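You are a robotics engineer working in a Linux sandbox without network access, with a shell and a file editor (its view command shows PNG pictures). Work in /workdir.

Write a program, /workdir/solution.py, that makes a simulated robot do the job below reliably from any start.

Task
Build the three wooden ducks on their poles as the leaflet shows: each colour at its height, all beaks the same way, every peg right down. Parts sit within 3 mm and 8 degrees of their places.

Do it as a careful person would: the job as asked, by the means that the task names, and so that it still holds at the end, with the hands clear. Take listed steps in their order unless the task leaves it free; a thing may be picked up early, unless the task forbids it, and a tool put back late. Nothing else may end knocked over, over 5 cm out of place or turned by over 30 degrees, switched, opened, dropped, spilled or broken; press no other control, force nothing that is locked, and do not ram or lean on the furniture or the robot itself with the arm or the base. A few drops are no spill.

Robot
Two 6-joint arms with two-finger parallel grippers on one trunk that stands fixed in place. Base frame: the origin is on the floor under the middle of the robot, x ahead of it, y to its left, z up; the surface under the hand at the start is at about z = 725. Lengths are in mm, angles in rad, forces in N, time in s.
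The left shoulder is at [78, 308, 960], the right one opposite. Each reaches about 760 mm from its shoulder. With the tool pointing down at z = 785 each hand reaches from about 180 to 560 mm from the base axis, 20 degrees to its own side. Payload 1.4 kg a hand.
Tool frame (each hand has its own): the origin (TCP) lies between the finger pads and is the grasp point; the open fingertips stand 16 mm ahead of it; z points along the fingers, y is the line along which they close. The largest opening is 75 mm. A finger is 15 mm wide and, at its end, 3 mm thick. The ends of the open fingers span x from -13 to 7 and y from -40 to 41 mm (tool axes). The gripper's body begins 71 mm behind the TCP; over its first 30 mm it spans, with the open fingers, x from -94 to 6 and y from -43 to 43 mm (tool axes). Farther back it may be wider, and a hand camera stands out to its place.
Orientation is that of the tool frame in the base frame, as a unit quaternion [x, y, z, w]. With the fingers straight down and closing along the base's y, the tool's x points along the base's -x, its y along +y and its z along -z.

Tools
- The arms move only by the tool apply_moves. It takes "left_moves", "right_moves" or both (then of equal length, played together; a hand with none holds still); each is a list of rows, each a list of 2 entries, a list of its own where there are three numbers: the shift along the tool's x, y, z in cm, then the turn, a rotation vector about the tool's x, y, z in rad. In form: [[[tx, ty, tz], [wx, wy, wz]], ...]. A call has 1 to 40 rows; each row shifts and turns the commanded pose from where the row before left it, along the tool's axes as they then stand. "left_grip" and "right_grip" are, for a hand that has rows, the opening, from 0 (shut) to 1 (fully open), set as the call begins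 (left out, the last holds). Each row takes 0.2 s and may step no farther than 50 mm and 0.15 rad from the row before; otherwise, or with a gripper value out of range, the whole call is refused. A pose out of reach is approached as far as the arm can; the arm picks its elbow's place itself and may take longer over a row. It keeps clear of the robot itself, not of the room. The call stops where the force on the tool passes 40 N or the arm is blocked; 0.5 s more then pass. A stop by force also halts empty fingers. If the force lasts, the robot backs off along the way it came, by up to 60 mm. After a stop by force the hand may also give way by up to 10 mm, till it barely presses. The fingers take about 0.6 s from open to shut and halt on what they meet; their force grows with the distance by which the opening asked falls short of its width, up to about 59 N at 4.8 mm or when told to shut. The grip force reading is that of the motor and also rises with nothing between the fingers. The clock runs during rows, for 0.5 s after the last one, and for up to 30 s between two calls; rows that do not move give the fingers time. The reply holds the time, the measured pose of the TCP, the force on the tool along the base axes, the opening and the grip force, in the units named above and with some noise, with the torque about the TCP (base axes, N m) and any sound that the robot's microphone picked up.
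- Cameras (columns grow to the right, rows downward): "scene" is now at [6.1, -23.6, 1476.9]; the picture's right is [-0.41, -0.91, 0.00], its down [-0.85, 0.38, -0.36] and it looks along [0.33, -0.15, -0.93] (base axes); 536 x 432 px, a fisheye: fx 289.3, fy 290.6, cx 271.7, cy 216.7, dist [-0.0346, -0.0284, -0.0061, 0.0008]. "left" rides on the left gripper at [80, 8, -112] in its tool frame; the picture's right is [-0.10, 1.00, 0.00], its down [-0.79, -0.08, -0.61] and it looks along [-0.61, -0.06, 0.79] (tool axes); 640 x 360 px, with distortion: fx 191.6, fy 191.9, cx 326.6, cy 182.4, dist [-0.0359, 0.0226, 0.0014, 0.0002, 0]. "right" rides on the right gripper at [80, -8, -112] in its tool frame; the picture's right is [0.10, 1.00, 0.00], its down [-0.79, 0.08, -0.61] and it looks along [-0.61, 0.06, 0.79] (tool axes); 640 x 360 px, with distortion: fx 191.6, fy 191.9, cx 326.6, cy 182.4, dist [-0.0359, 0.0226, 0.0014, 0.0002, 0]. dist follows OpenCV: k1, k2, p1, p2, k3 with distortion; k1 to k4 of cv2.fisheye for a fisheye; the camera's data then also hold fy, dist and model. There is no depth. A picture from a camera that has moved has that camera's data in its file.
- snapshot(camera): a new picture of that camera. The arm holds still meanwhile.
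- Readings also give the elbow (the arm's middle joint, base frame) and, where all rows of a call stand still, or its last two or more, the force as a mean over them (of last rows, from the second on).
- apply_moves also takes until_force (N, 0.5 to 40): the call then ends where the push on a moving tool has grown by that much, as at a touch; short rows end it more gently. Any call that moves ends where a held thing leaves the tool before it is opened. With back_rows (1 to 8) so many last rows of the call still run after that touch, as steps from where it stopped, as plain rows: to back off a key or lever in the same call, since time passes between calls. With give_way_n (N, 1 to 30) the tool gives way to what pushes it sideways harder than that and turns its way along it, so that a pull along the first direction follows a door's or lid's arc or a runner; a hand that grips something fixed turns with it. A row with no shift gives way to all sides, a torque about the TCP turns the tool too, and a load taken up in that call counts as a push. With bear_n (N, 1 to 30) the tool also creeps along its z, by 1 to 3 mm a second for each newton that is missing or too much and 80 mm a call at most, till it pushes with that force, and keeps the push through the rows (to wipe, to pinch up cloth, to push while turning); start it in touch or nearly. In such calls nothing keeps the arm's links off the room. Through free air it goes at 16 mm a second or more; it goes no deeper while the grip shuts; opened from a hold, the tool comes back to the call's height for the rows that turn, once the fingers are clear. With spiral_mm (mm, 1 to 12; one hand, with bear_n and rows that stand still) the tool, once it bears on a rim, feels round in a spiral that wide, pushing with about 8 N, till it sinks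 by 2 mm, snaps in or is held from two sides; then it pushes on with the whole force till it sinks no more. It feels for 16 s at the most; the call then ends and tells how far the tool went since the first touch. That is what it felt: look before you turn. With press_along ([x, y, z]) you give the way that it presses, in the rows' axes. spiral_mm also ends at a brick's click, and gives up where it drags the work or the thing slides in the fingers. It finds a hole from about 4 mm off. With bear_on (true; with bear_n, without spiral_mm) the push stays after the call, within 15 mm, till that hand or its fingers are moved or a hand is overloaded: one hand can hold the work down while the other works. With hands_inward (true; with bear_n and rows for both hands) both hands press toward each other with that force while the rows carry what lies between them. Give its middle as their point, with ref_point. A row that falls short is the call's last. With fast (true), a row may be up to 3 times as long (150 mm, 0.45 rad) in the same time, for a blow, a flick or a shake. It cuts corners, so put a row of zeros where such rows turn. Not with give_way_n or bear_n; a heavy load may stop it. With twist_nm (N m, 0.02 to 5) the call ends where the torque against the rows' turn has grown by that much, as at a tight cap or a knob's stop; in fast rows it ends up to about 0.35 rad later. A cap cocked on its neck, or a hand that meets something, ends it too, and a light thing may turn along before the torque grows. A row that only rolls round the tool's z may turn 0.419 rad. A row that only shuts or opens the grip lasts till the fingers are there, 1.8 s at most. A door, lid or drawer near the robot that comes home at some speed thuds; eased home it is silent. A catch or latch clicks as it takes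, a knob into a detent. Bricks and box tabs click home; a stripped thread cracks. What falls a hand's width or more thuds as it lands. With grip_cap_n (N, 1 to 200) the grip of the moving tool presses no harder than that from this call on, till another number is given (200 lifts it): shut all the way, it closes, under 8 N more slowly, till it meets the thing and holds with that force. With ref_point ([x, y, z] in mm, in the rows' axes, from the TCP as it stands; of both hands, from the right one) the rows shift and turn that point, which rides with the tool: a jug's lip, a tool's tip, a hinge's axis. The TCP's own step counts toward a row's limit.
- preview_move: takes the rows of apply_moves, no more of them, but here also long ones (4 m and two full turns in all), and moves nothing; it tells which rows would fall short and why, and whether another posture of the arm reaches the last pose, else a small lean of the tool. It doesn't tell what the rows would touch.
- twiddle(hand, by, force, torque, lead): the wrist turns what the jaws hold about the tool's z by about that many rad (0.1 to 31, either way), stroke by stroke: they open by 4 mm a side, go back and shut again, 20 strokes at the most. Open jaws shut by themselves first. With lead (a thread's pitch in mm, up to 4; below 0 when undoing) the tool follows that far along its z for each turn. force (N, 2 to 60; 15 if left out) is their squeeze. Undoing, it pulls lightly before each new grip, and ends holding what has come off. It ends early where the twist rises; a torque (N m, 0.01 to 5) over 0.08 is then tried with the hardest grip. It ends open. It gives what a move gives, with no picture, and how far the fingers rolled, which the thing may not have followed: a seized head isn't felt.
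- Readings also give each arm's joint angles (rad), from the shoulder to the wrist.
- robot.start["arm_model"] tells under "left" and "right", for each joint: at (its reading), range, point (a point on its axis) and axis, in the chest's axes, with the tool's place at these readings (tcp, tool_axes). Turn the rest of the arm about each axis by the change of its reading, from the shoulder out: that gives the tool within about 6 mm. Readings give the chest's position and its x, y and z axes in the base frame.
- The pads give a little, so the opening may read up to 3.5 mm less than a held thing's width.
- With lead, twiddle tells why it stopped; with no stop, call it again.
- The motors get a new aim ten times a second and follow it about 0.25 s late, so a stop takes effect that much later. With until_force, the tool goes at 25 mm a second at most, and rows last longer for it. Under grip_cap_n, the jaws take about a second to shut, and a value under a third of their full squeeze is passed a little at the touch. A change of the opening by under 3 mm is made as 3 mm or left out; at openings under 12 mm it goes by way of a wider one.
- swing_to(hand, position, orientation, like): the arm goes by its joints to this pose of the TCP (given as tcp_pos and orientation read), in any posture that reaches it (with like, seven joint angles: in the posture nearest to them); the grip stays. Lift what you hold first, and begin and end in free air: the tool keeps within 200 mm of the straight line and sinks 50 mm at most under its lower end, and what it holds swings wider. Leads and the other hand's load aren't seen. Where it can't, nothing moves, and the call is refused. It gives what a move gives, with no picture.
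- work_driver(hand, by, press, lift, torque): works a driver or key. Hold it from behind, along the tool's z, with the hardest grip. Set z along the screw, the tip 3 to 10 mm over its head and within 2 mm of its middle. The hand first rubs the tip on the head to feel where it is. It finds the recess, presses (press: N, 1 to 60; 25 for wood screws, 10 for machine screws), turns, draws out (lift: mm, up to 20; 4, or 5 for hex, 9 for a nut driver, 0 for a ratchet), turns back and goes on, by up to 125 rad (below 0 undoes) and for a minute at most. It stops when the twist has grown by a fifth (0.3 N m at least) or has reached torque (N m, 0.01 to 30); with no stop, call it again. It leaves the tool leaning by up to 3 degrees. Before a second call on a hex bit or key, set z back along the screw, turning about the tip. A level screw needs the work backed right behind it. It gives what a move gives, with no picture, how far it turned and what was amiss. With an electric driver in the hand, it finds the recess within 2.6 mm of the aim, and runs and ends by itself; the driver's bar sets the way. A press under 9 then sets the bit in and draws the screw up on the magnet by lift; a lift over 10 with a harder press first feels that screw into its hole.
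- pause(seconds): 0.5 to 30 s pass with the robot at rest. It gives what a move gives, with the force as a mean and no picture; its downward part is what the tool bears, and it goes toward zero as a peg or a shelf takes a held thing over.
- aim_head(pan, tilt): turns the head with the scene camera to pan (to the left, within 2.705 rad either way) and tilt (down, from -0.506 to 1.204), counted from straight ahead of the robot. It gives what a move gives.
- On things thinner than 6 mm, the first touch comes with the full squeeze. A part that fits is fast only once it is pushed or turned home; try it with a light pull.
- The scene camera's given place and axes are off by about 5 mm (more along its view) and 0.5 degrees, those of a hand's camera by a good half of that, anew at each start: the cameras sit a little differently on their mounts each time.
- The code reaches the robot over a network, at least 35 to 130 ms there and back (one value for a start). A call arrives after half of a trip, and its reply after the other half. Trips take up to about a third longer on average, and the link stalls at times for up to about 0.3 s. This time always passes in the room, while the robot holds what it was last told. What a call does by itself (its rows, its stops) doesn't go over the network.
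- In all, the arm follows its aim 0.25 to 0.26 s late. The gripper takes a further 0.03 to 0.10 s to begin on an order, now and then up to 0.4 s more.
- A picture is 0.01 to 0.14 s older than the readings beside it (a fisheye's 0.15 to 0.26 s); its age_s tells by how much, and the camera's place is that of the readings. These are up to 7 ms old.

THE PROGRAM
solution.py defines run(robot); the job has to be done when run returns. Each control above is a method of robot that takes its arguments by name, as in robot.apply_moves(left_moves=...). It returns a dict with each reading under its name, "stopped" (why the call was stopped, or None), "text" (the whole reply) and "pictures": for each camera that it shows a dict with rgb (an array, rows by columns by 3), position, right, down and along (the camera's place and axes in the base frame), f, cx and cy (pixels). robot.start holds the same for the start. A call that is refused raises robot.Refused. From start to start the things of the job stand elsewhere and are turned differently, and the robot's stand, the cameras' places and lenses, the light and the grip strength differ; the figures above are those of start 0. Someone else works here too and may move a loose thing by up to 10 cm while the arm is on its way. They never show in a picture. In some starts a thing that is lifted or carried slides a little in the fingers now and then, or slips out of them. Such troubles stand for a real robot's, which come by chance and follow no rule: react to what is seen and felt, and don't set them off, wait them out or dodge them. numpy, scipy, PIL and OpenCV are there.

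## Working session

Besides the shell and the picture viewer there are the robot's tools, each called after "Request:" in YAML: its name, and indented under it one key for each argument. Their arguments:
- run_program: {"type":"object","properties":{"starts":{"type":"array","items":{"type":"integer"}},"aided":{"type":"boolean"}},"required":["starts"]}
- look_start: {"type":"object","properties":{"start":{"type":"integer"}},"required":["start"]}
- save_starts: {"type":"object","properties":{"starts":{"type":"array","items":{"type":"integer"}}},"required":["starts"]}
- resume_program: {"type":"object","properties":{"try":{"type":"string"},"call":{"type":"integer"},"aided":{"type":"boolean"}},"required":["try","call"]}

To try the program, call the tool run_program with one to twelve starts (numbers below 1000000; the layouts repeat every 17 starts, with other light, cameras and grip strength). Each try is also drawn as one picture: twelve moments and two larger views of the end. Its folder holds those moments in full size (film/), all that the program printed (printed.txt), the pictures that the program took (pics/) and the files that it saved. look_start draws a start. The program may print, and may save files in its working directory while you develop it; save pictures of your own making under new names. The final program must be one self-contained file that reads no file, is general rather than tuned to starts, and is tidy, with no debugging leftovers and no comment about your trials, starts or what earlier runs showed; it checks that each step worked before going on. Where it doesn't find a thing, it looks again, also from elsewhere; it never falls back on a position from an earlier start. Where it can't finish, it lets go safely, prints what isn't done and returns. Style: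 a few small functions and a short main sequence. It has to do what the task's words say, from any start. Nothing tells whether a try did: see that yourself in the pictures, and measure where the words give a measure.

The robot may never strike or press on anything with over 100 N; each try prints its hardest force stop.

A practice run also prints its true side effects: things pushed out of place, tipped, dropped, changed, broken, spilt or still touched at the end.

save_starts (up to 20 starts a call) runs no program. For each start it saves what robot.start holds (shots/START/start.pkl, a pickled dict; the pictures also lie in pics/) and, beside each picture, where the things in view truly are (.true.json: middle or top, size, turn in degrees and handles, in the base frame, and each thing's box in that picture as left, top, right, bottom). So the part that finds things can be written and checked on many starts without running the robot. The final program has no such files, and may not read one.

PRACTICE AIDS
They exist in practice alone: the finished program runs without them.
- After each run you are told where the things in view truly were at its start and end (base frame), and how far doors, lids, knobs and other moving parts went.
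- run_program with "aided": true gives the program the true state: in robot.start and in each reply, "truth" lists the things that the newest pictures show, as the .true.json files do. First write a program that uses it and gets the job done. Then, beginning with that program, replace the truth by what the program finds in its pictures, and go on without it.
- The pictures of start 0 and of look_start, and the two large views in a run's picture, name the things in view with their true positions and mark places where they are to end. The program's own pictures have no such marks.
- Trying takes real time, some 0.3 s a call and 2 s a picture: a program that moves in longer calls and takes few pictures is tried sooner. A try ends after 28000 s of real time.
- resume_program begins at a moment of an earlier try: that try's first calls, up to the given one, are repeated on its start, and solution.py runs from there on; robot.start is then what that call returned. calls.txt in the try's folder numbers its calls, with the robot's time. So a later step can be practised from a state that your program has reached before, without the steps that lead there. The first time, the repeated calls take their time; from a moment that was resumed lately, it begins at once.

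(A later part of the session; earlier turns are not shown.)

```bash
cd /workdir; cat src/e_arm.py src/f_room.py src/g_plan.py
```

```text
# ---------------------------------------------------------------- the arms

JOINT_PLAY = np.array([2.5, 2, 2, 3, 3, 3]) / 1000
JOINT_DRAG = np.array([4.5, 12.5, 8, 5, 9, 8]) / 1000
JOINT_STIFFNESS = np.array([80, 80, 80, 10, 10, 10]) * 1000


class Mishap(Exception):
    """A step did not go as it should."""


class NoWay(Mishap):
    """No way was found, and nothing has moved."""


class Arm:
    """An arm with its gripper and camera. errors: joint zeros, passing joint errors and the shoulder's step."""

    def __init__(self, robot, belief, name, side):
        self.robot, self.belief, self.name, self.side = robot, belief, name, side
        self.errors, self.slot, self.joints = np.zeros(18), None, None
        self.aim_known, self.sag, self.sway, self.hold = False, np.zeros(6), None, 0
        self.fingers = [Thing("finger", FINGERS[s], parent=self, blur=1) for s in (-1, 1)]
        self.palm = Thing("palm", PALM, np.eye(4), self, blur=1)
        belief.reset(self, np.r_[[0.04] * 6, JOINT_PLAY, [8] * 3, [0.015] * 3])
        self.read(robot.start)
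        self.aim = self.joints
        self.parking = solve_joints(side, shift(220, 480 * side, 1000) @ leaning(0.5 * side, 0))[0]
        self.camera = Thing("camera", None, inverse(self.pose) @ View(robot.start["pictures"][name]).pose, self)
        belief.reset(self.camera, [2.2, 2.2, 4, 0.005, 0.005, 0.005])

    def read(self, reply):
        self.pose = shift(reply[self.name + "_tcp_pos"])
        self.pose[:3, :3] = Rotation.from_quat(reply[self.name + "_orientation"]).as_matrix()
        self.width, self.force = reply[self.name + "_width"], np.array(reply[self.name + "_ft_force"])
        for finger, side in zip(self.fingers, (-1, 1)):
            finger.pose = shift(0, side * self.width / 2, 0)
        before, self.joints = self.joints, solve_joints(self.side, self.pose)[0]
        if before is not None:
            keep = 0.97 * np.exp(-2 * np.linalg.norm(self.joints - before))
            self.errors[6:12] *= keep
            for j in range(6):
                self.belief.fade(self.slot.start + 6 + j, keep, JOINT_PLAY[j])

    def correct(self, change):
        self.errors = self.errors + change

    def mounting(self):
        return shift(shoulder(self.side)) @ step_pose(self.errors[12:]) @ shift(-shoulder(self.side))

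    def true_joints(self):
        return self.joints + self.errors[:6] + self.errors[6:12]

    def where(self):
        """The tool's true pose."""
        return self.mounting() @ tool_pose(self.side, self.true_joints())

    def locate(self, size):
        by_joint = adjoint(self.mounting()) @ joint_jacobian(self.side, self.true_joints())
        follows = np.zeros((6, size))
        follows[:, self.slot] = np.c_[by_joint, by_joint, adjoint(shift(shoulder(self.side)))]
        return self.where(), follows

    def joints_for(self, pose):
        """The joint readings at which the tool truly has a pose, and the room left to the nearest limit."""
        q, room = solve_joints(self.side, inverse(self.mounting()) @ pose)
        q = q - self.errors[:6] - self.errors[6:12]
        return q, np.minimum(room, np.minimum(q - JOINT_LOW, JOINT_HIGH - q).min(-1))

    def swing(self, joints):
        """Goes through free air to joint angles and so makes the robot's aim known."""
        pose = tool_pose(self.side, joints)
        self.read(self.robot.swing_to(hand=self.name, position=pose[:3, 3].tolist(),
                                      orientation=Rotation.from_matrix(pose[:3, :3]).as_quat().tolist()))
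        self.aim, self.aim_known = joints, True

    def play(self, path, opening=None, **options):
        """Sends the aim through joint angles, in as many rows as that takes."""
        aims = [self.aim]
        for joints in path:
            joints = np.clip(joints, JOINT_LOW + 0.005, JOINT_HIGH - 0.005)
            for count in itertools.count(1):
                leg = np.linspace(aims[-1], joints, count + 1)
                poses = tool_pose(self.side, leg)
                steps = np.array([step_between(a, b) for a, b in zip(poses, poses[1:])]).reshape(-1, 2, 3)
                if (np.linalg.norm(steps, axis=2) < (30, 0.13)).all():
                    break
            aims += list(leg[1:])
        poses = tool_pose(self.side, aims)
        rows = [(step_between(a, b).reshape(2, 3) * [[0.1], [1]]).tolist() for a, b in zip(poses, poses[1:])]
        if opening is not None:
            options[self.name + "_grip"] = float(np.clip(opening / 75, 0, 1))
        for first in range(0, len(rows), 40):
            reply = self.robot.apply_moves(**{self.name + "_moves": rows[first:first + 40]}, **options)
            self.read(reply)
            if reply["stopped"]:
                self.aim, self.aim_known = self.joints, False
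                raise Mishap(f"the {self.name} arm was stopped: {reply['stopped']}")
        self.aim = aims[-1]

    def glide(self, pose, pace=6.0):
        """Goes straight to a true pose, pace mm a row, to within a few mm."""
        start = self.where()
        step = step_between(start, pose)
        count = int(np.ceil(max(np.linalg.norm(step[:3]), 150 * np.linalg.norm(step[3:]), 1) / pace))
        path = self.joints_for(np.array([start @ step_pose(step * k / count) for k in range(count + 1)]))[0]
        lead = self.sag + JOINT_DRAG * np.clip((path[-1] - path[0]) / 0.004, -1, 1)
        self.play(list(path[1:] + lead) + [path[-1] + lead])

    def run_up(self, pose, back):
        """The change of the joints that shifts the tool from a pose by a vector."""
        return np.subtract(*self.joints_for(np.array([shift(back) @ pose, pose]))[0])

    def stroke(self, pose, run_up, learn=1.0):
        """Comes to a true pose with a run-up, alike each time, so that friction and weight always hold back
        the same angles; the aim is led by what they held back before."""
        goal = self.joints_for(pose)[0]
        if self.sway is None:
            self.sway = np.where(run_up > 0, 1, -1)
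        end = goal + self.sag - self.sway * JOINT_DRAG
        self.play([end + run_up] * 2 + [end + 1.6 * run_up + 0.02 * self.sway] * 2 + [end + run_up] * 2
                  + [end + run_up * share for share in (0.8, 0.6, 0.4, 0.25, 0.1, 0, 0)])
        self.sag = np.clip(self.sag + learn * (goal - self.joints), -0.04, 0.04)

    def give(self, point):
        """The lead of the soft joints by which a point of the hand presses straight down with 1 N, and how far
        that lead moves the point in free air."""
        jacobian = joint_jacobian(self.side, self.true_joints())
        at_point = jacobian[:3] + np.cross(jacobian[3:].T, point).T
        lead = -at_point[2] / JOINT_STIFFNESS
        return lead, at_point @ lead

    def lean_on(self, lead):
        """Slowly adds a lead to the aim; the joints that needn't turn stay stuck where they are."""
        self.play(self.aim + np.minimum(np.arange(1, 7) / 5, 1)[:, None] * lead)

    def stir(self, pose, lead, radius, turns=1):
        """Aims at a true pose with a lead and circles round it, which frees what friction holds."""
        share = np.linspace(0, 1, 8 * turns + 4)[1:, None]
        angle = (2 * turns + 0.75) * np.pi * share
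        circles = radius * ramp(share, -0.1, 0.25) * ramp(share, 1, 0.85) * (np.cos(angle) * X + np.sin(angle) * Y)
        path = self.joints_for(shift(circles) @ pose)[0]
        drag = JOINT_DRAG * np.clip(np.gradient(path, axis=0) / 0.002, -1, 1) * (share < 1)
        rest = ramp(share, 0.5, 0) * (self.aim - path[-1] - self.sag - lead)
        self.play(path + self.sag + lead + drag + rest)

    def grip(self, opening, **options):
        self.play([self.aim] * 3, opening, **options)

    def photograph(self):
        return View(self.robot.snapshot(camera=self.name)["pictures"][self.name], self.camera)

# ---------------------------------------------------------------- keeping clear

def hand_balls(side, opening):
    """Balls (x, y, z, radius) that cover the gripper and its camera, in the tool's frame."""
    heights, backs, thicknesses = np.array([(-z, xs[0], ys[1]) for z, xs, ys in FINGER_SECTIONS] + [(62, -90, 24)]).T
    balls = []
    for z in (14, 10, 5, -1, -8, -16, -25, -35, -46, -58):
        back, r = np.interp(-z, heights, backs), np.interp(-z, heights, thicknesses) / 2
        for x in np.linspace(back + r, 6.5 - r, 2 + int((6.5 - back) / (2.5 * r + 5))):
            balls += [(x, s * (opening / 2 + r), z, 1.15 * r) for s in (-1, 1)]
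    balls += [(x, y, -76, 17) for x in (-80, -56, -32, -8) for y in (-30, -10, 10, 30)]
    balls += [(-44, 0, z, 35) for z in (-110, -140, -166)]
    return np.array(balls + [(x, 0, -125, 11) for x in (0, 18, 36, 54)] + [(83, 8 * side, -116, 21)])


def shape_balls(shape, pose):
    """Balls that cover a long shape, in the frame that its pose is given in."""
    size = shape.high - shape.low
    reach = np.eye(3)[size.argmax()] * (size.max() - size.min()) / 2
    middles = apply(pose, np.linspace(shape.centre - reach, shape.centre + reach, 2 + int(size.max() / 12)))
    return np.c_[middles, np.full(len(middles), np.median(size) / 2 + 1)]


def robot_balls(arm, joints, carried):
    """The middles (for each posture) and radii of balls that cover an arm with the balls that its tool carries."""
    frames = [arm.mounting() @ f for f in link_frames(arm.side, joints + arm.errors[:6])]
    elbow, knuckle, wrist = (frames[k][..., None, :3, 3] for k in (2, 3, 4))
    links = [elbow + (knuckle - elbow) * k / 5 for k in range(6)] + [(knuckle + wrist) / 2]
    return np.concatenate([apply(frames[-1], carried[:, :3])] + links, -2), np.r_[carried[:, 3], [42] * len(links)]


class Obstacles:
    """The table with the board, boxes round the things on them, and the balls that cover the other arm."""

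    def __init__(self, board, things, balls=None):
        self.balls = balls
        self.board, *self.boxes = [(inverse(pose), p.min(0), p.max(0), apply(pose, box(*zip(p.min(0), p.max(0)))))
                                   for pose, shape in [(board, BOARD)] + [(t.where(), t.shape) for t in things]
                                   for p in shape.pieces]

    def gaps(self, middles, radii, enough=30):
        """For each set of balls, its narrowest gap to the ground and that to the things."""
        size, flat = middles.shape[:-1], middles.reshape(-1, 3)
        radii = np.broadcast_to(radii, size).reshape(-1)
        lows, highs = flat - (radii + enough)[:, None], flat + (radii + enough)[:, None]
        ground, things = np.minimum(flat[:, 2] - TABLE_Z - radii, enough), np.full(len(flat), float(enough))
        for gaps, (into, low, high, corners) in [(ground, self.board)] + [(things, b) for b in self.boxes]:
            near = np.flatnonzero(lows[:, 2] < corners[:, 2].max())
            near = near[((lows[near] < corners.max(0)) & (highs[near] > corners.min(0))).all(1)]
            local = apply(into, flat[near])
            outside = np.maximum(np.maximum(low - local, local - high), 0)
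            gaps[near] = np.minimum(gaps[near], np.linalg.norm(outside, axis=1) - radii[near])
        if self.balls is not None:
            others, sizes = self.balls
            near = np.flatnonzero(((lows < others.max(0) + sizes.max()) & (highs > others.min(0) - sizes.max())).all(1))
            things[near] = np.minimum(things[near], (cdist(flat[near], others) - sizes).min(1) - radii[near])
        return ground.reshape(size).min(-1), things.reshape(size).min(-1)

# ---------------------------------------------------------------- how parts are gripped and passed on

def degrees(*limits):
    return np.radians(np.arange(*limits))


def grips(centre, closing, down, angles, depth, width, cost=0.0):
    """Tool poses in a part's frame, either way round, whose fingertips reach depth beyond a centre."""
    rows = []
    for angle, way in itertools.product(angles, (1, -1)):
        along = turn(closing, angle)[:3, :3] @ down
        pose = shift(centre + (depth - FINGERTIP) * along)
        pose[:3, :3] = np.c_[np.cross(way * closing, along), way * closing, along]
        rows.append((pose, width, cost))
    return rows


class Kind:
    """A sort of part, with its frame in its lower joint.

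    peg: how deep that joint is; socket: where the next part sits on it; rests: how it may be laid down;
    skews: how far it may be rolled as it is gripped or laid down; twins: the turns that change nothing."""

    def __init__(self, shape, peg, socket, grip_rows, rests, skews=(0.0,), twins=(np.eye(4),)):
        self.shape, self.peg, self.socket, self.rests = shape, peg, shift(socket), np.array(rests)
        self.skews, self.twins = np.array(skews), np.array(twins)
        self.grips, self.widths, self.costs = (np.array(column) for column in zip(*grip_rows))
        yaws = turn(Z, degrees(0, 360 if len(twins) == 1 else 180, 7.5))
        self.lies = [yaws @ rest for rest in (UPRIGHT, ON_LEFT, ON_RIGHT)] if len(twins) == 1 else [yaws[:12:4], yaws @ ON_LEFT]

    def skewed(self, poses):
        """The poses, each rolled about the part's long axis by each of the skews."""
        return poses[:, None] @ shift(self.shape.centre) @ turn(X, self.skews) @ shift(-self.shape.centre)

    def lowered(self, poses, level):
        """The poses, moved up or down till the part's lowest corner is at a level."""
        return shift((level - apply(poses, self.shape.corners)[..., 2].min(-1))[..., None] * Z) @ poses


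def rod_kind(diameter, length, peg, heights):
    """A rod is best gripped low, from the side, and so that its top stays clear of the palm."""
    top = length - 2 * peg
    flips, rows = (np.eye(4), shift(0, 0, top) @ turn(X, np.pi)), []
    for height, lean, depth in itertools.product(heights, np.radians((-50, -35, 15, 25, 35, 45, 55, 65, 75)), (7, 1.5)):
        grip = shift(0, 0, height) @ leaning(0, lean) @ shift(0, 0, depth - FINGERTIP)
        if PALM.distance(apply(inverse(grip), (top + peg) * Z)) > 12:
            cost = min(abs(lean - 0.8), 1) + (7 - depth) / 20 + (height - heights[0]) / 40
            rows += [(flip @ yaw @ grip, diameter, cost) for flip in flips for yaw in turn(Z, degrees(0, 360, 15))]
    twins = [flip @ quarter for flip in flips for quarter in turn(Z, degrees(0, 360, 90))]
    return Kind(rod_shape(diameter, length, peg), peg, top * Z, rows, [ON_LEFT], twins=twins)


UPRIGHT, ON_LEFT, ON_RIGHT = turn(X, (0, -np.pi / 2, np.pi / 2))
BODY_GRIPS = ([row for x, z, cost in ((0, 12, 0), (0, 15, 0.1), (0, 18.5, 0.4), (-16, 12, 0.3), (18, 12, 0.3))
               for row in grips(np.array([x, 0, z]), Y, -Z, degrees(-50, 51, 10), 6, 21.8, cost)]
              + [row for way in (Y, -Y) for row in grips(np.array([21, 0, 11.65]), Z, way, degrees(-40, 41, 10), 5, 23.3)])
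HEAD_GRIPS = (grips(np.array([0, 0, 10.5]), Y, -Z, degrees(-50, 51, 10), 5, 17.8)
              + grips(np.array([0, 0, 15]), Y, -Z, degrees(-50, 51, 10), 3.5, 17.8, 0.5)
              + grips(np.array([8.1, 0, 9]), X, -Z, degrees(-130, 131, 10), 4, 44.2, 0.2))
KINDS = {"body": Kind(BODY, POLE_PEG, NECK_HOLE, BODY_GRIPS, [UPRIGHT, ON_LEFT, ON_RIGHT], degrees(-30, 31, 15)),
         "head": Kind(HEAD, NECK_PEG, 0 * Z, HEAD_GRIPS, [UPRIGHT], degrees(-30, 31, 15)),
         "neck": rod_kind(14, 56, NECK_PEG, [21]),
         "short pole": rod_kind(16, 94, POLE_PEG, [54]),
         "middle pole": rod_kind(16, 124, POLE_PEG, [56, 84]),
         "long pole": rod_kind(16, 154, POLE_PEG, [68, 90, 114])}
PICK_MARGIN, SKEW_MARGIN, RELEASE_MARGIN = 18.0, 30.0, 12.0
APPROACH, LIFT = 50.0, 38.0
CAMERA_SIGHT = np.array([-0.55, 0, 0.835])


def backed_off(tools, distance):
    """Tool poses drawn back from a grip and upward, along the fingers' planes."""
    closing = tools[..., :3, 1]
    return shift(distance * unit(Z - closing * closing[..., 2:] - tools[..., :3, 2])) @ tools


def tool_costs(arm, tools, openings, obstacles):
    """How awkward it is to have the tool at poses, to back off and to rise from them; inf where it can't."""
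    table = np.c_[tools.reshape(-1, 16), np.broadcast_to(openings, tools.shape[:-2]).reshape(-1)]
    _, first, back = np.unique(table.round(3) @ np.sqrt(np.arange(2, 19)), return_index=True, return_inverse=True)
    shape, tools, openings = tools.shape[:-2], table[first, :16].reshape(-1, 4, 4), table[first, 16]
    costs = np.full(len(tools), np.inf)
    for opening in np.unique(openings):
        index, balls = np.flatnonzero(openings == opening), hand_balls(arm.side, opening)
        index = index[(tools[index, 2, None, :3] @ balls[:, :3].T)[:, 0].min(1) + tools[index, 2, 3] > TABLE_Z]
        worst = np.zeros(len(index))
        for move in (lambda t: t, lambda t: backed_off(t, APPROACH), lambda t: shift(0, 0, LIFT) @ t):
            if len(index):
                joints, room = arm.joints_for(move(tools[index]))
                index, worst, joints, room = (a[room > 0.04] for a in (index, worst, joints, room))
            if len(index):
                ground, gap = obstacles.gaps(*robot_balls(arm, joints, balls))
                worst = np.maximum(worst, 1.5 * ramp(room, 0.3, 0.04) ** 2 + 2 * ramp(gap, 22, 3) ** 2 + ramp(ground, 2, 0))
                index, worst = (a[(gap > 3) & (ground > 0)] for a in (index, worst))
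        costs[index] = worst
    return costs[back].reshape(shape)


class Plan:
    """The ways by which a part of a kind can reach its seat: straight, or laid down and gripped anew on the way.

    stops are poses to which a held part may be taken, and values what is left to do from each."""

    def __init__(self, arms, kind, seat, obstacles):
        self.arms, self.kind, self.obstacles = arms, kind, obstacles
        self.stops = seat @ kind.twins
        self.values, self.rests = np.zeros(len(kind.twins)), [None] * len(kind.twins)
        self.held = {arm: self.stop_costs(arm, kind.grips, kind.widths).min(0) + kind.costs for arm in arms}

    def stop_costs(self, arm, grip_poses, widths, first=0):
        """What is left to do, for each stop from the first on and each grip, if the held part is taken there."""
        tools, seats = self.stops[first:, None] @ grip_poses, max(len(self.kind.twins) - first, 0)
        costs, sight = tool_costs(arm, tools, widths + 6, self.obstacles), tools[:seats, :, :3, :3] @ CAMERA_SIGHT
        costs[:seats] += 0.7 * sight[..., 1] ** 2 + sight[..., 2] ** 2
        return costs + self.values[first:, None]

    def pick_costs(self, arm, poses, obstacles, skews):
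        """What is left to do, for each pose of a lying part, skew and grip."""
        kind, useful = self.kind, np.isfinite(self.held[arm])
        tools = kind.skewed(poses)[:, skews, None] @ kind.grips[useful]
        skew = abs(kind.skews[skews, None])
        costs = np.full(tools.shape[:2] + useful.shape, np.inf)
        costs[..., useful] = (tool_costs(arm, tools, kind.widths[useful] + PICK_MARGIN + SKEW_MARGIN * skew, obstacles)
                              + self.held[arm][useful] + 3 * skew + 2 * abs(tools[..., 2, 1]))
        return costs

    def best_pick(self, pose, obstacles):
        """The cost, arm, skew and grip of the best way to take up a part."""
        costs = np.array([self.pick_costs(arm, pose[None], obstacles, slice(None))[0] for arm in self.arms])
        arm, skew, grip = np.unravel_index(costs.argmin(), costs.shape)
        return costs.min(), self.arms[arm], skew, grip

    def extend(self, rests):
        """Adds the best of these resting poses as stops on the way."""
        kind, first = self.kind, len(self.stops)
        values = 1.5 + np.min([self.pick_costs(arm, rests, self.obstacles, kind.skews == 0).min((1, 2))
                               for arm in self.arms], 0)
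        best = [k for k in np.argsort(values)[:7000 // len(kind.grips)] if np.isfinite(values[k])]
        if best:
            self.stops = np.vstack([self.stops, *kind.lowered(kind.skewed(rests[best]), FELT_Z + 2)])
            self.values = np.r_[self.values, (values[best, None] + abs(kind.skews)).reshape(-1)]
            self.rests += [rests[k] for k in best for _ in kind.skews]
            for arm in self.arms:
                self.held[arm] = np.minimum(self.held[arm], self.stop_costs(arm, kind.grips, kind.widths, first).min(0) + kind.costs)


def free_rests(kind, board, obstacles, rng):
    """Random resting poses on the front of the felt, with room round them."""
    count = 70000 // len(kind.grips)
    places = shift(rng.uniform((-130, -380, 0), (0, 380, 0), (count, 3))) @ turn(Z, rng.uniform(-np.pi, np.pi, count))
    poses = board @ places @ kind.rests[rng.integers(len(kind.rests), size=count)] @ shift(-kind.shape.centre)
    poses = kind.lowered(poses, FELT_Z)
    balls = shape_balls(kind.shape, np.eye(4))
    middles = apply(poses, balls[:, :3])
    inside = (abs(apply(inverse(board), middles)[..., :2]) < (125, 385)).all((1, 2))
    return poses[inside & (obstacles.gaps(middles, balls[:, 3])[1] > 18)]


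def lookouts(arm, point, eye, obstacles, screens, rng, count=4000):
    """Postures, best first, from which an arm's camera sees a point from the side, across the sight of another eye."""
    bearing, pitch, distance = rng.uniform((-2.4, 0.1, 160), (2.4, 0.6, 330), (count, 3)).T
    sight = np.c_[np.cos(bearing) * np.cos(pitch), np.sin(bearing) * np.cos(pitch), -np.sin(pitch)]
    tools = leaning(bearing + rng.uniform(-0.8, 0.8, count), rng.uniform(1.05, 1.4, count) - pitch)
    tools = shift(point - sight * distance[:, None] - tools[:, :3, :3] @ arm.camera.pose[:3, 3]) @ tools
    right, down, ahead = apply(inverse(tools @ arm.camera.pose), point[None])[:, 0].T
    joints, room = arm.joints_for(tools)
    costs = 2 * (sight @ unit(point - eye)) ** 2 + distance / 150 + (right / ahead) ** 2 / 2 + pitch / 2
    usable = (room > 0.1) & (tools[:, 0, 3] > 200) & (abs(down / ahead + 0.35) < 0.25)
    for k in [k for k in np.argsort(costs) if usable[k]][:700]:
        line = point - sight[k] * np.arange(30, distance[k], 10)[:, None]
        if screens.gaps(line, 5)[1] > 0 and is_free(arm, joints[k], obstacles):
            yield joints[k]


def is_free(arm, joints, obstacles):
    return min(obstacles.gaps(*robot_balls(arm, joints, hand_balls(arm.side, 75)))) > 25


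def clarity(cameras, points):
    """How well hand cameras at these poses would show points from above, past their own fingers (0 to 1)."""
    right, down, ahead = np.moveaxis(apply(inverse(cameras), points), -1, 0)
    sight = points - cameras[..., None, :3, 3]
    distance = np.linalg.norm(sight, axis=-1)
    free = (abs(right) < 1.45 * ahead) & (down > -0.8 * ahead) & (down < np.where(abs(right) > ahead, 0.6, -0.25) * ahead)
    return free * ramp(distance + ahead, 900, 400) * ramp(-sight[..., 2] / distance, 0.3, 0.7)


def overlooks(arm, points, needs, eyes, obstacles, rng, count=5000):
    """Postures, best first, from which an arm's camera shows the points that need it most, away from earlier eyes."""
    x, y, z, yaw, lean = rng.uniform((220, -100, 830, -1.8, -0.5), (620, 560, 1020, 1.8, 0.7), (count, 5)).T
    tools = shift(np.c_[x, arm.side * y, z]) @ leaning(yaw, lean)
    joints, room = arm.joints_for(tools)
    joints, cameras = joints[room > 0.1], tools[room > 0.1] @ arm.camera.pose
    gains = clarity(cameras, points) @ needs * ramp(cdist(cameras[:, :3, 3], [0 * X] + eyes).min(1), 0, 120)
    return (joints[k] for k in np.argsort(-gains) if is_free(arm, joints[k], obstacles))


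def find_route(arm, goal, balls, obstacles, rng):
    """Postures from the arm's own to a goal, with straight legs between them that keep clear of everything."""
    ends = np.array([arm.joints, goal])
    end_balls, radii = robot_balls(arm, ends, balls)
    end_gaps = np.minimum(*obstacles.gaps(end_balls, radii))

    @functools.lru_cache(None)
    def clear(a, b):
        leg = np.linspace(nodes[a], nodes[b], 2 + int(abs(nodes[a] - nodes[b]).max() / 0.03))
        middles = robot_balls(arm, leg, balls)[0]
        away = np.linalg.norm(middles[:, None] - end_balls, axis=-1).max(-1)
        return (np.minimum(*obstacles.gaps(middles, radii)) > np.minimum(25, (end_gaps - 2 + 0.15 * np.maximum(away - 20, 0)).min(1))).all()

    nodes, near = list(ends), ([0], [1])
    for spread in (0, 0.1, 0.25, 0.5):
        for end, numbers in zip(ends, near):
            pose = tool_pose(arm.side, end)
            inward = unit(unit((shoulder(arm.side) - pose[:3, 3]) * (1, 1, 0)) - 2 * pose[:3, 2] * (1, 1, 0))
            for up, back in ((40, 0), (90, 0), (150, 0), (220, 0), (20, 70), (80, 70), (160, 70), (80, 150), (200, 150)):
                joints, room = solve_joints(arm.side, shift(up * Z + back * inward) @ pose)
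                joints = joints + rng.normal(0, spread, 6)
                if room > -0.3 and tool_pose(arm.side, joints)[0, 3] > 180:
                    numbers.append(len(nodes))
                    nodes.append(np.clip(joints, JOINT_LOW + 0.05, JOINT_HIGH - 0.05))
        routes = sorted(([0, a, b, 1] for a in near[0] for b in near[1]),
                        key=lambda r: np.linalg.norm(np.diff([nodes[k] for k in r], axis=0), axis=1).sum())
        for _, a, b, _ in routes:
            if clear(0, a) and clear(b, 1) and clear(a, b):
                return [nodes[k] for k in dict.fromkeys((0, a, b, 1))][1:]
    raise NoWay(f"the {arm.name} arm finds no clear way")
```

```bash
cd /workdir; cat src/h_find.py src/i_bench.py
```

```text
# ---------------------------------------------------------------- finding things in pictures

def find_block(view, level, shape, within=None):
    """The pose of the felt, as the green block in a picture, or of a block that covers the felt's green."""
    grid = np.stack(np.broadcast_arrays(np.arange(150, 900, 4.0), np.arange(-750, 750, 4.0)[:, None], level), -1)
    pixels = view.project(grid)
    green = view.sample(view.green, pixels)
    mask = (ramp(green - np.percentile(green, 90), -0.05, -0.015) - 0.5) * view.shows(pixels)
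    if within is not None:
        mask = -mask * (abs(apply(inverse(within), grid)[..., :2]) < FELT.high[:2] - 10).all(-1)
    half = 4.0 * np.arange(-(shape.radius // 4) - 1, shape.radius // 4 + 2)
    window, best = np.stack(np.broadcast_arrays(half, half[:, None], 0), -1), (-np.inf, None)
    for yaw in degrees(-45, 46, 3):
        inside = (shape.high[:2] - abs(apply(turn(Z, -yaw), window)[..., :2])).min(-1)
        kernel = ramp(inside, -6, 10)
        match = cv2.filter2D(mask, -1, kernel / kernel.sum(), borderType=cv2.BORDER_CONSTANT)
        if match.max() > best[0]:
            best = match.max(), shift(*grid.reshape(-1, 3)[match.argmax(), :2], FELT_Z) @ turn(Z, yaw)
    return best[1] if best[0] > -0.05 else None


TINTS = (("felt", 0, 0), ("white", 0.2, 0.09), ("wood", 0.2, -0.17), ("wood", 0.35, -0.15), ("wood", 0.48, -0.3),
         ("orange", 0.64, -0.58), ("yellow", 0.4, -0.72), ("red", 0.95, 0), ("blue", -0.12, 0.5))
CELL = box(np.arange(-8.75, 10, 2.5), np.arange(-8.75, 10, 2.5), [0])


def tint_maps(view, felt, tints):
    """Where a picture has each of these tints, judged by red and blue over green as against the felt's."""
    pixels = view.project(box(range(-130, 131, 10), range(-390, 391, 10), [0]), felt)
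    colours = view.sample(view.image, pixels[view.shows(pixels) & (view.sample(view.green, pixels) > 0)])
    logs = np.log(view.image + 3) - np.log((np.median(colours, 0) if len(colours) else (92, 107, 86)) + np.array(3))
    nearest = cdist((logs[..., ::2] - logs[..., 1:2]).reshape(-1, 2), [row[1:] for row in TINTS]).argmin(1)
    return [np.array([row[0] == tint for row in TINTS], np.float32)[nearest].reshape(logs.shape[:2]) for tint in tints]


def sweep(view, shape, poses, shifts, count=32):
    """How well a picture shows a shape's outline at each of the poses, moved by each of the small shifts."""
    eyes = apply(inverse(poses), view.pose[None, :3, 3])[:, 0]
    front1, front2 = (eyes @ n.T > (shape.point * n).sum(1) for n in (shape.n1, shape.n2))
    lengths = np.sqrt(abs((shape.along ** 2).sum(1) - (unit(eyes - shape.centre) @ shape.along.T) ** 2))
    lengthwise = abs(unit(shape.along)[:, (shape.high - shape.low).argmax()]) > 0.9
    shares = np.cumsum(lengths * (front1 != front2) * np.where(lengthwise, 0.5, 1), 1)
    index = np.array([np.searchsorted(row, (np.arange(count) + 0.5) / count * row[-1]) for row in shares])
    points = apply(poses, shape.point[index])
    pixels = view.project(points)
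    tangent = view.project(apply(poses, shape.point[index] + shape.along[index])) - pixels
    way = np.round(np.arctan2(tangent[..., 1], tangent[..., 0]) * 8 / np.pi).astype(np.int32) % 8
    slopes = np.stack([pixels] + [view.project(points + axis) - pixels for axis in (X, Y, Z)], -1).astype(np.float32)
    moved = slopes.reshape(-1, 4) @ np.c_[np.ones(len(shifts)), shifts].T.astype(np.float32) + 0.5
    columns, rows = np.moveaxis(moved.astype(np.int32).reshape(len(poses), count, 2, -1), 2, 0)
    _, height, width = view.edge_maps.shape
    return view.edge_maps.take((way[..., None] * height + rows.clip(0, height - 1)) * width + columns.clip(0, width - 1)).mean(1)


def resting_places(felt, stand):
    """Frames of small patches on which a part may lie: level, or sloping from the board's edge to the table."""
    def patches(plane, xs, ys):
        return plane @ shift(box(np.arange(*xs, 20), np.arange(*ys, 20), [0]))

    table = patches(shift(0, 0, TABLE_Z - FELT_Z), (-230, 190), (-490, 491))
    places = [patches(np.eye(4), (-140, 141), (-400, 401)), table[(abs(table[:, :2, 3]) > BOARD.high[:2] - 10).any(1)],
              patches(inverse(felt) @ stand @ shift(STAND_HEIGHT * Z), (-40, 41), (-140, 141))]
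    for side, slope in itertools.product(range(4), (0.2, 0.4)):
        out, along = BOARD.high[:2] if side % 2 == 0 else BOARD.high[1::-1]
        places.append(patches(turn(Z, side * np.pi / 2) @ shift(out * X) @ turn(Y, slope), (-10, 31), (-along, along + 10)))
    return felt @ np.vstack(places)


def best_nearby(views, shape, pose, pivot):
    """The pose that the pictures show best among those turned about a pivot's z and shifted across it."""
    angles, steps = degrees(-50, 51, 2), np.arange(-12, 12.1, 1.5)
    poses, shifts = pivot @ turn(Z, angles) @ inverse(pivot) @ pose, box(steps, steps, [0]) @ pivot[:3, :3].T
    scores = sum(sweep(view, shape, poses, shifts, 64) for view in views)
    scores -= 0.03 * abs(angles[:, None]) + 0.002 * np.linalg.norm(shifts, axis=1)
    best = np.unravel_index(scores.argmax(), scores.shape)
    return shift(shifts[best[1]]) @ poses[best[0]]


class Finder:
    """Seeks a part in pictures that were taken from known places, past the things that are known."""

    def __init__(self, views, felt, things, part):
        self.views, self.things, self.kind = views, things + [Thing("board", BOARD, felt)], part.kind
        self.tints = {view: tint_maps(view, felt, part.tints) for view in views}
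        self.core, self.tip = ((piece + piece.mean(0)) / 2 for piece in (part.shape.pieces[0], part.shape.pieces[-1]))

    def sights(self, points):
        """For each point, up to five views that show it well, with their weights."""
        blockers = [(t.shape, t.where(), 3) for t in self.things]
        weights = np.array([view.clear(points, blockers + view.hands) * view.shows(view.project(points), 15)
                            * ramp(np.linalg.norm(points - view.pose[:3, 3], axis=1), 520, 200) for view in self.views])
        return [{self.views[k]: column[k] for k in np.argsort(-column)[:5] if column[k] > 0} for column in weights.T]

    def tinted(self, sights, points, which=0):
        """The share of the views in which points have the part's main tint, or that of its tip."""
        return np.average([v.sample(self.tints[v][which], v.project(points)) for v in sights], 0, list(sights.values()))

    def taken(self, points, margin=2):
        return np.min([t.shape.distance(apply(inverse(t.where()), points)) for t in self.things], 0) < margin

    def best_on(self, poses, shifts, sights):
        """The score of the best of these poses with one of these shifts, and that pose."""
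        scores, weight = 0, 0.3
        for (view, share), least in zip(sights.items(), (0.05, 0.14, 0.17, 0.17, 0.17)):
            scores, weight = scores + share * sweep(view, self.kind.shape, poses, shifts), weight + share
            if scores.max() / weight < least:
                return 0, None
        scores *= ramp(self.tinted(sights, apply(poses, self.tip.mean(0)[None]) + shifts, 1), -0.5, 0.5) / weight
        best = np.unravel_index(scores.argmax(), scores.shape)
        return scores.max(), shift(shifts[best[1]]) @ poses[best[0]]

    def guesses(self, places):
        """Rough poses, best first, in which the part may lie on these patches; no more than three at a spot."""
        kind, found, middles = self.kind, [], []
        for lying in kind.lies:
            poses = kind.lowered(lying @ shift(-kind.shape.centre), 0)
            spots = apply(places, apply(poses[0], kind.shape.centre)[None])[:, 0]
            for place, spot, sights, taken in zip(places, spots, self.sights(spots), self.taken(spots, -8)):
                shifts = CELL @ place[:3, :3].T
                if len(sights) > 1 and not taken and (tinted := self.tinted(sights, spot + shifts) > 0.5).any():
                    found.append(self.best_on(place @ poses, shifts[tinted], sights))
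        for score, pose in sorted(found, key=lambda row: -row[0]):
            if score and sum(np.linalg.norm(apply(pose, kind.shape.centre) - m) < 25 for m in middles) < 3:
                middles.append(apply(pose, kind.shape.centre))
                yield pose

    def refine(self, pose):
        """Fits a rough pose to the pictures; gives how well they then show the part, and the pose."""
        shape, belief = self.kind.shape, Belief()
        sights, thing = self.sights(apply(pose, shape.centre[None]))[0], Thing("guess", shape, pose)
        if len(sights) < 2:
            return 0, pose
        belief.reset(thing, [1.5, 1.5, 1.5, 0.07, 0.07, 0.07], shift(shape.centre))
        views = [copy.copy(view) for view in sights]
        for view in views:
            view.camera = Thing("camera", None, view.pose)
            belief.reset(view.camera, [0.3, 0.3, 0.3, 0.002, 0.002, 0.002])
        edges = np.nan_to_num(agreement(belief.absorb(views, [thing], self.things)[thing]))
        core, tip = (self.tinted(sights, apply(thing.pose, p), k).mean() for k, p in enumerate((self.core, self.tip)))
        return edges * ramp(core, 0.3, 0.7) * ramp(tip, -0.3, 0.3), thing.pose

    def fits_in(self, pose):
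        """Whether the part has room at a pose."""
        return not self.taken(apply(pose, np.vstack([self.core, self.tip])), 0.5).any()

# ---------------------------------------------------------------- the robot at its bench

DUCKS = (("red", "short pole", STAND_HOLES[2]), ("blue", "middle pole", STAND_HOLES[0]), ("yellow", "long pole", STAND_HOLES[1]))
GROUND = box(np.arange(-195, 126, 30), np.arange(-450, 451, 30), [10])
IN_GRIP = shift(0, 0, FINGERTIP - 6)
SEEN, MISSED, DOUBTED = 0.55, 0.25, 2


def note(*words):
    pass


class Part(Thing):
    """A part of the kit; it has no pose while it is lost, and a seat once it is set."""

    def __init__(self, sort, tint):
        super().__init__(f"{tint} body" if sort == "body" else sort, KINDS[sort].shape)
        self.kind, self.tints, self.seat = KINDS[sort], (tint, "orange" if sort == "head" else tint), None

    def depth_bias(self, camera):
        return 0.04 if self.parent and self.parent is camera.parent else 0.008


class Bench:
    """The robot's two arms and all that it knows about the things before it."""

    def __init__(self, robot):
        self.robot, self.belief, self.rng = robot, Belief(), np.random.default_rng(0)
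        self.arms = [Arm(robot, self.belief, "left", 1), Arm(robot, self.belief, "right", -1)]
        self.felt, self.stand, self.views, self.last_seen = Thing("felt", FELT), Thing("stand", STAND), [], []
        self.racks = [Thing("rack", RACK, shift(place), self.felt) for place in RACKS_ON_BOARD]
        self.behind, self.clutter = (Thing("room", shape, np.eye(4), self.felt) for shape in (BEHIND, CLUTTER))
        self.parts = ([Part(pole, "wood") for _, pole, _ in DUCKS[::-1]] + [Part("body", tint) for tint, _, _ in DUCKS]
                      + [Part("head", "white") for _ in DUCKS] + [Part("neck", "wood") for _ in DUCKS])

    def things(self):
        """What stands on the board or near it, as far as its place is known."""
        return [self.stand] + self.racks + [part for part in self.parts if part.pose is not None]

    def lost(self):
        return [part for part in self.parts if part.pose is None]

    def on(self, parent):
        """The parts that an arm holds, or that are set on a thing."""
        return [part for part in self.parts if part.parent is parent]

    def obstacles(self, *without, balls=None, wary=False, under=None):
        """What a hand has to keep clear of; it may come near the top of a rod under the part that it sets."""
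        things = [t for t in self.things() if t not in without and t.parent not in self.arms]
        if under in self.parts and len(under.kind.twins) > 1:
            things[things.index(under)] = Thing("rod", under.shape, shift(-28 * Z) @ under.where())
        return Obstacles(self.felt.where(), things + [self.behind] + [self.clutter] * wary, balls)

    def hands(self):
        return [thing for arm in self.arms for thing in arm.fingers + [arm.palm]]

    def other(self, arm):
        return self.arms[arm is self.arms[0]]

    def carried(self, arm, opening=0):
        """Balls, in the tool's frame, that cover a hand and what it holds."""
        return np.vstack([hand_balls(arm.side, max(arm.width, opening))] + [shape_balls(p.shape, p.pose) for p in self.on(arm)])

    def travel(self, arm, joints, opening=None):
        """Takes an arm to a posture by a clear way, and the other arm out of the way first."""
        self.park(self.other(arm))
        self.follow_route(arm, joints, opening)

    def park(self, arm):
        if abs(arm.joints - arm.parking).max() > 0.2:
            self.follow_route(arm, arm.parking)

    def follow_route(self, arm, joints, opening=None):
        other = self.other(arm)
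        obstacles = self.obstacles(balls=robot_balls(other, other.joints, self.carried(other)), wary=len(self.lost()) > 8)
        route = find_route(arm, joints, self.carried(arm, opening or 0), obstacles, self.rng)
        arm.play([q for q in route for _ in range(2)], opening)
        arm.sag, arm.sway = np.zeros(6), None
        self.allow_slip(arm)

    def reach(self, arm, pose, opening=None):
        self.travel(arm, arm.joints_for(pose)[0], opening)

    def allow_slip(self, arm, share=1.0):
        for part in self.on(arm):
            self.belief.loosen(part, share * np.array([0.4, 0.05, 0.4, 0.002, 0.02, 0.002]), inverse(part.pose) @ IN_GRIP)

    def fit(self, extra, coarse=False):
        """Fits what is known to the newest pictures; tells how well they then show each thing."""
        fixed, solids = [self.felt, self.stand] + self.racks, self.things() + self.hands()
        links = [self.belief.seen_from(view.camera, self.felt)[1][3:] for view in self.views]
        if coarse or max(np.diag(link @ self.belief.cov @ link.T).max() for link in links) > 0.006 ** 2:
            self.belief.absorb(self.views, fixed, solids, by_felt=True)
        outlines = self.belief.absorb(self.views, [self.felt] + self.things() + list(extra), solids)
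        return {thing: agreement(seen) for thing, seen in outlines.items()}

    def second_guess(self, thing, before):
        """Goes back to an earlier state and allows for a greater error in a thing that fits badly."""
        if thing is self.felt:
            self.belief.restore(before)
            for view in self.views:
                self.belief.loosen(view.camera.parent, np.r_[[0.008] * 6, [0] * 6, [3] * 3, [0.004] * 3])
        elif thing is self.stand or thing.seat is not None:
            self.belief.restore(before)
            self.belief.loosen(thing, [4, 4, 0, 0, 0, 0.03] if thing is self.stand else [0.5, 0.5, 3, 0.03, 0.03, 0.05])
        else:
            pivot = thing.parent.where() @ IN_GRIP @ turn(X, np.pi / 2) if thing.parent else shift(thing.middle())
            pose = best_nearby(self.views, thing.shape, thing.where(), pivot)
            moved = thing.pose @ inverse(thing.where()) @ pose
            self.belief.restore(before)
            thing.pose = moved
            self.belief.loosen(thing, [1, 1, 0.5, 0.02, 0.02, 0.03], inverse(pose) @ pivot)

    def look(self, arms, *watched, extra=()):
        """Takes a picture with each of these arms, learns from them and tells how well they show each thing."""
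        self.views = [arm.photograph() for arm in arms]
        self.belief.loosen(self.stand, [0.1, 0.1, 0, 0, 0, 0.0007])
        before = self.belief.copy()
        scores = self.fit(extra)
        for thing in (self.felt, self.stand, *watched):
            if scores[thing] < 0.68:
                kept = self.belief.copy()
                self.second_guess(thing, before)
                start, again = self.belief.copy(), self.fit(extra, thing in (self.felt, self.stand))
                note("      again", thing.name, "%.2f -> %.2f" % (scores[thing], again[thing]))
                if again[thing] > max(scores[thing] + 0.1, 0.4) and np.nansum([again[t] - scores[t] for t in scores]) > 0:
                    before, scores = start, again
                else:
                    self.belief.restore(kept)
        for view in self.views:
            view.pose, view.hands = view.camera.where(), [(t.shape, t.where(), t.blur) for t in self.hands()]
        for thing in self.things():
            near = min(np.linalg.norm(thing.middle() - view.pose[:3, 3]) for view in self.views) < 350
            thing.misses = 0 if scores[thing] > SEEN else thing.misses + (near and scores[thing] < MISSED)
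        return scores

    def survey(self, points, *watched):
        """Looks down on points of the room, from a new side each time; gives the pictures."""
        views, seen, count = [], np.zeros(len(points)), 2 + len(points) // 30
        left = round(count * np.mean(points[:, 1] > 0))
        for arm in self.arms[:1] * left + self.arms[1:] * (count - left):
            needs = np.exp(-seen) * (1 + 3 * ramp(arm.side * points[:, 1], -50, 50))
            postures = overlooks(arm, points, needs, [v.pose[:3, 3] for v in views], self.obstacles(wary=True), self.rng)
            for joints in itertools.islice(postures, 4):
                with contextlib.suppress(NoWay):
                    self.travel(arm, joints, None if self.on(arm) else 75)
                    self.look([arm], *watched, extra=[] if self.on(arm) else arm.fingers)
                    views += self.views
                    blockers = [(t.shape, t.where(), 0) for t in self.things() if t not in watched]
                    seen += clarity(views[-1].pose, points) * views[-1].clear(points, blockers)
                    break
        return views

    def find_stand(self):
        """Finds the stand with the head's camera, and the felt too if it is not known yet."""
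        for pan, tilt in ((0, 1.1), (0.25, 1.0), (-0.25, 1.0), (0, 0.85)):
            self.robot.aim_head(pan=pan, tilt=tilt)
            self.robot.pause(seconds=0.5)
            view, belief = View(self.robot.snapshot(camera="scene")["pictures"]["scene"]), Belief()
            view.camera, felt = Thing("camera", None, view.pose), Thing("felt", FELT, find_block(view, FELT_Z, FELT))
            stand = Thing("stand", STAND, None if felt.pose is None else find_block(view, FELT_Z + 15, STAND, felt.pose))
            if stand.pose is not None:
                belief.reset(felt, [8, 8, 0, 0, 0, 0.03])
                belief.reset(stand, [8, 8, 0, 0, 0, 0.05])
                belief.absorb([view], [felt, stand], [stand], by_felt=True)
                if self.felt.pose is None:
                    self.felt.pose = felt.pose
                    self.belief.reset(self.felt, [1, 1, 0, 0, 0, 0.003])
                self.stand.pose, self.stand.misses = self.felt.pose @ inverse(felt.pose) @ stand.pose, 0
                self.belief.reset(self.stand, [4, 4, 0, 0, 0, 0.02])
                return
        raise Mishap("the board with the stand was not found")

    def seek(self, views, least):
        """Seeks the lost parts in pictures; gives the spots where one may lie that shows less clearly than least."""
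        places, spots = resting_places(self.felt.where(), self.stand.where()), []
        holes = [rack.where() @ shift(0, y, RACK_HEIGHT) for rack in self.racks for y in RACK_HOLES]
        for name, alike in itertools.groupby(self.lost(), lambda part: part.name):
            alike = list(alike)
            finder = Finder(views, self.felt.where(), self.things(), alike[0])
            found = [finder.refine(pose) for pose in holes if "pole" in name]
            if not any(score > 0.7 for score, _ in found):
                found += [finder.refine(pose) for pose in itertools.islice(finder.guesses(places), 9 * len(alike) + 3)]
            found.sort(key=lambda row: -row[0])
            for part in alike:
                found = [row for row in found if finder.fits_in(row[1])]
                if found and found[0][0] > least:
                    part.pose, part.misses = found[0][1], 0
                    self.belief.reset(part, [1, 1, 0.7, 0.02, 0.02, 0.04], shift(part.shape.centre))
                    finder.things.append(part)
                    note("  found", name, "%.2f" % found[0][0], part.middle(), part.pose[2, 2])
            spots += [apply(pose, alike[0].shape.centre) for score, pose in found[:3] if score > 0.3 and alike[-1].pose is None]
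        return np.array(spots).reshape(-1, 3)

    def lose(self, part):
        """Forgets where a part is, and all that is set on it."""
        for above in self.on(part):
            self.lose(above)
        note("  LOST", part.name)
        self.last_seen.append(part.middle())
        part.pose = part.parent = part.seat = None

    def check(self, things):
        """Looks at things again, and gives up those that are not where they should be."""
        for thing in things:
            thing.misses = DOUBTED
        for thing in things:
            for _ in range(2):
                if thing.misses >= DOUBTED and thing.pose is not None:
                    self.survey(thing.middle()[None], thing)
                if thing is self.stand and thing.misses >= DOUBTED:
                    for arm in self.arms:
                        self.park(arm)
                    self.find_stand()
                    self.survey(thing.middle()[None])
                    break
                if thing.misses > DOUBTED + 1:
                    break
            if thing.misses >= DOUBTED and thing.pose is not None and thing is not self.stand:
                self.lose(thing)

    def find_parts(self):
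        """Makes sure of the things in doubt, then seeks the lost parts: near where they were, then all over the bench."""
        self.check([t for t in self.things() if t.misses >= DOUBTED and t not in self.racks and t.parent not in self.arms])
        ground, views = apply(self.felt.where(), GROUND), []
        points = ground[cdist(ground[:, :2], np.array(self.last_seen)[:, :2]).min(1) < 130] if self.last_seen else ground
        for least in (0.58, 0.45, 0.58, 0.45, 0.42):
            if self.lost():
                views += self.survey(points if len(points) else ground)
                spots = self.seek(views, least)
                points = spots if least > 0.5 else ground
        self.last_seen = []
```

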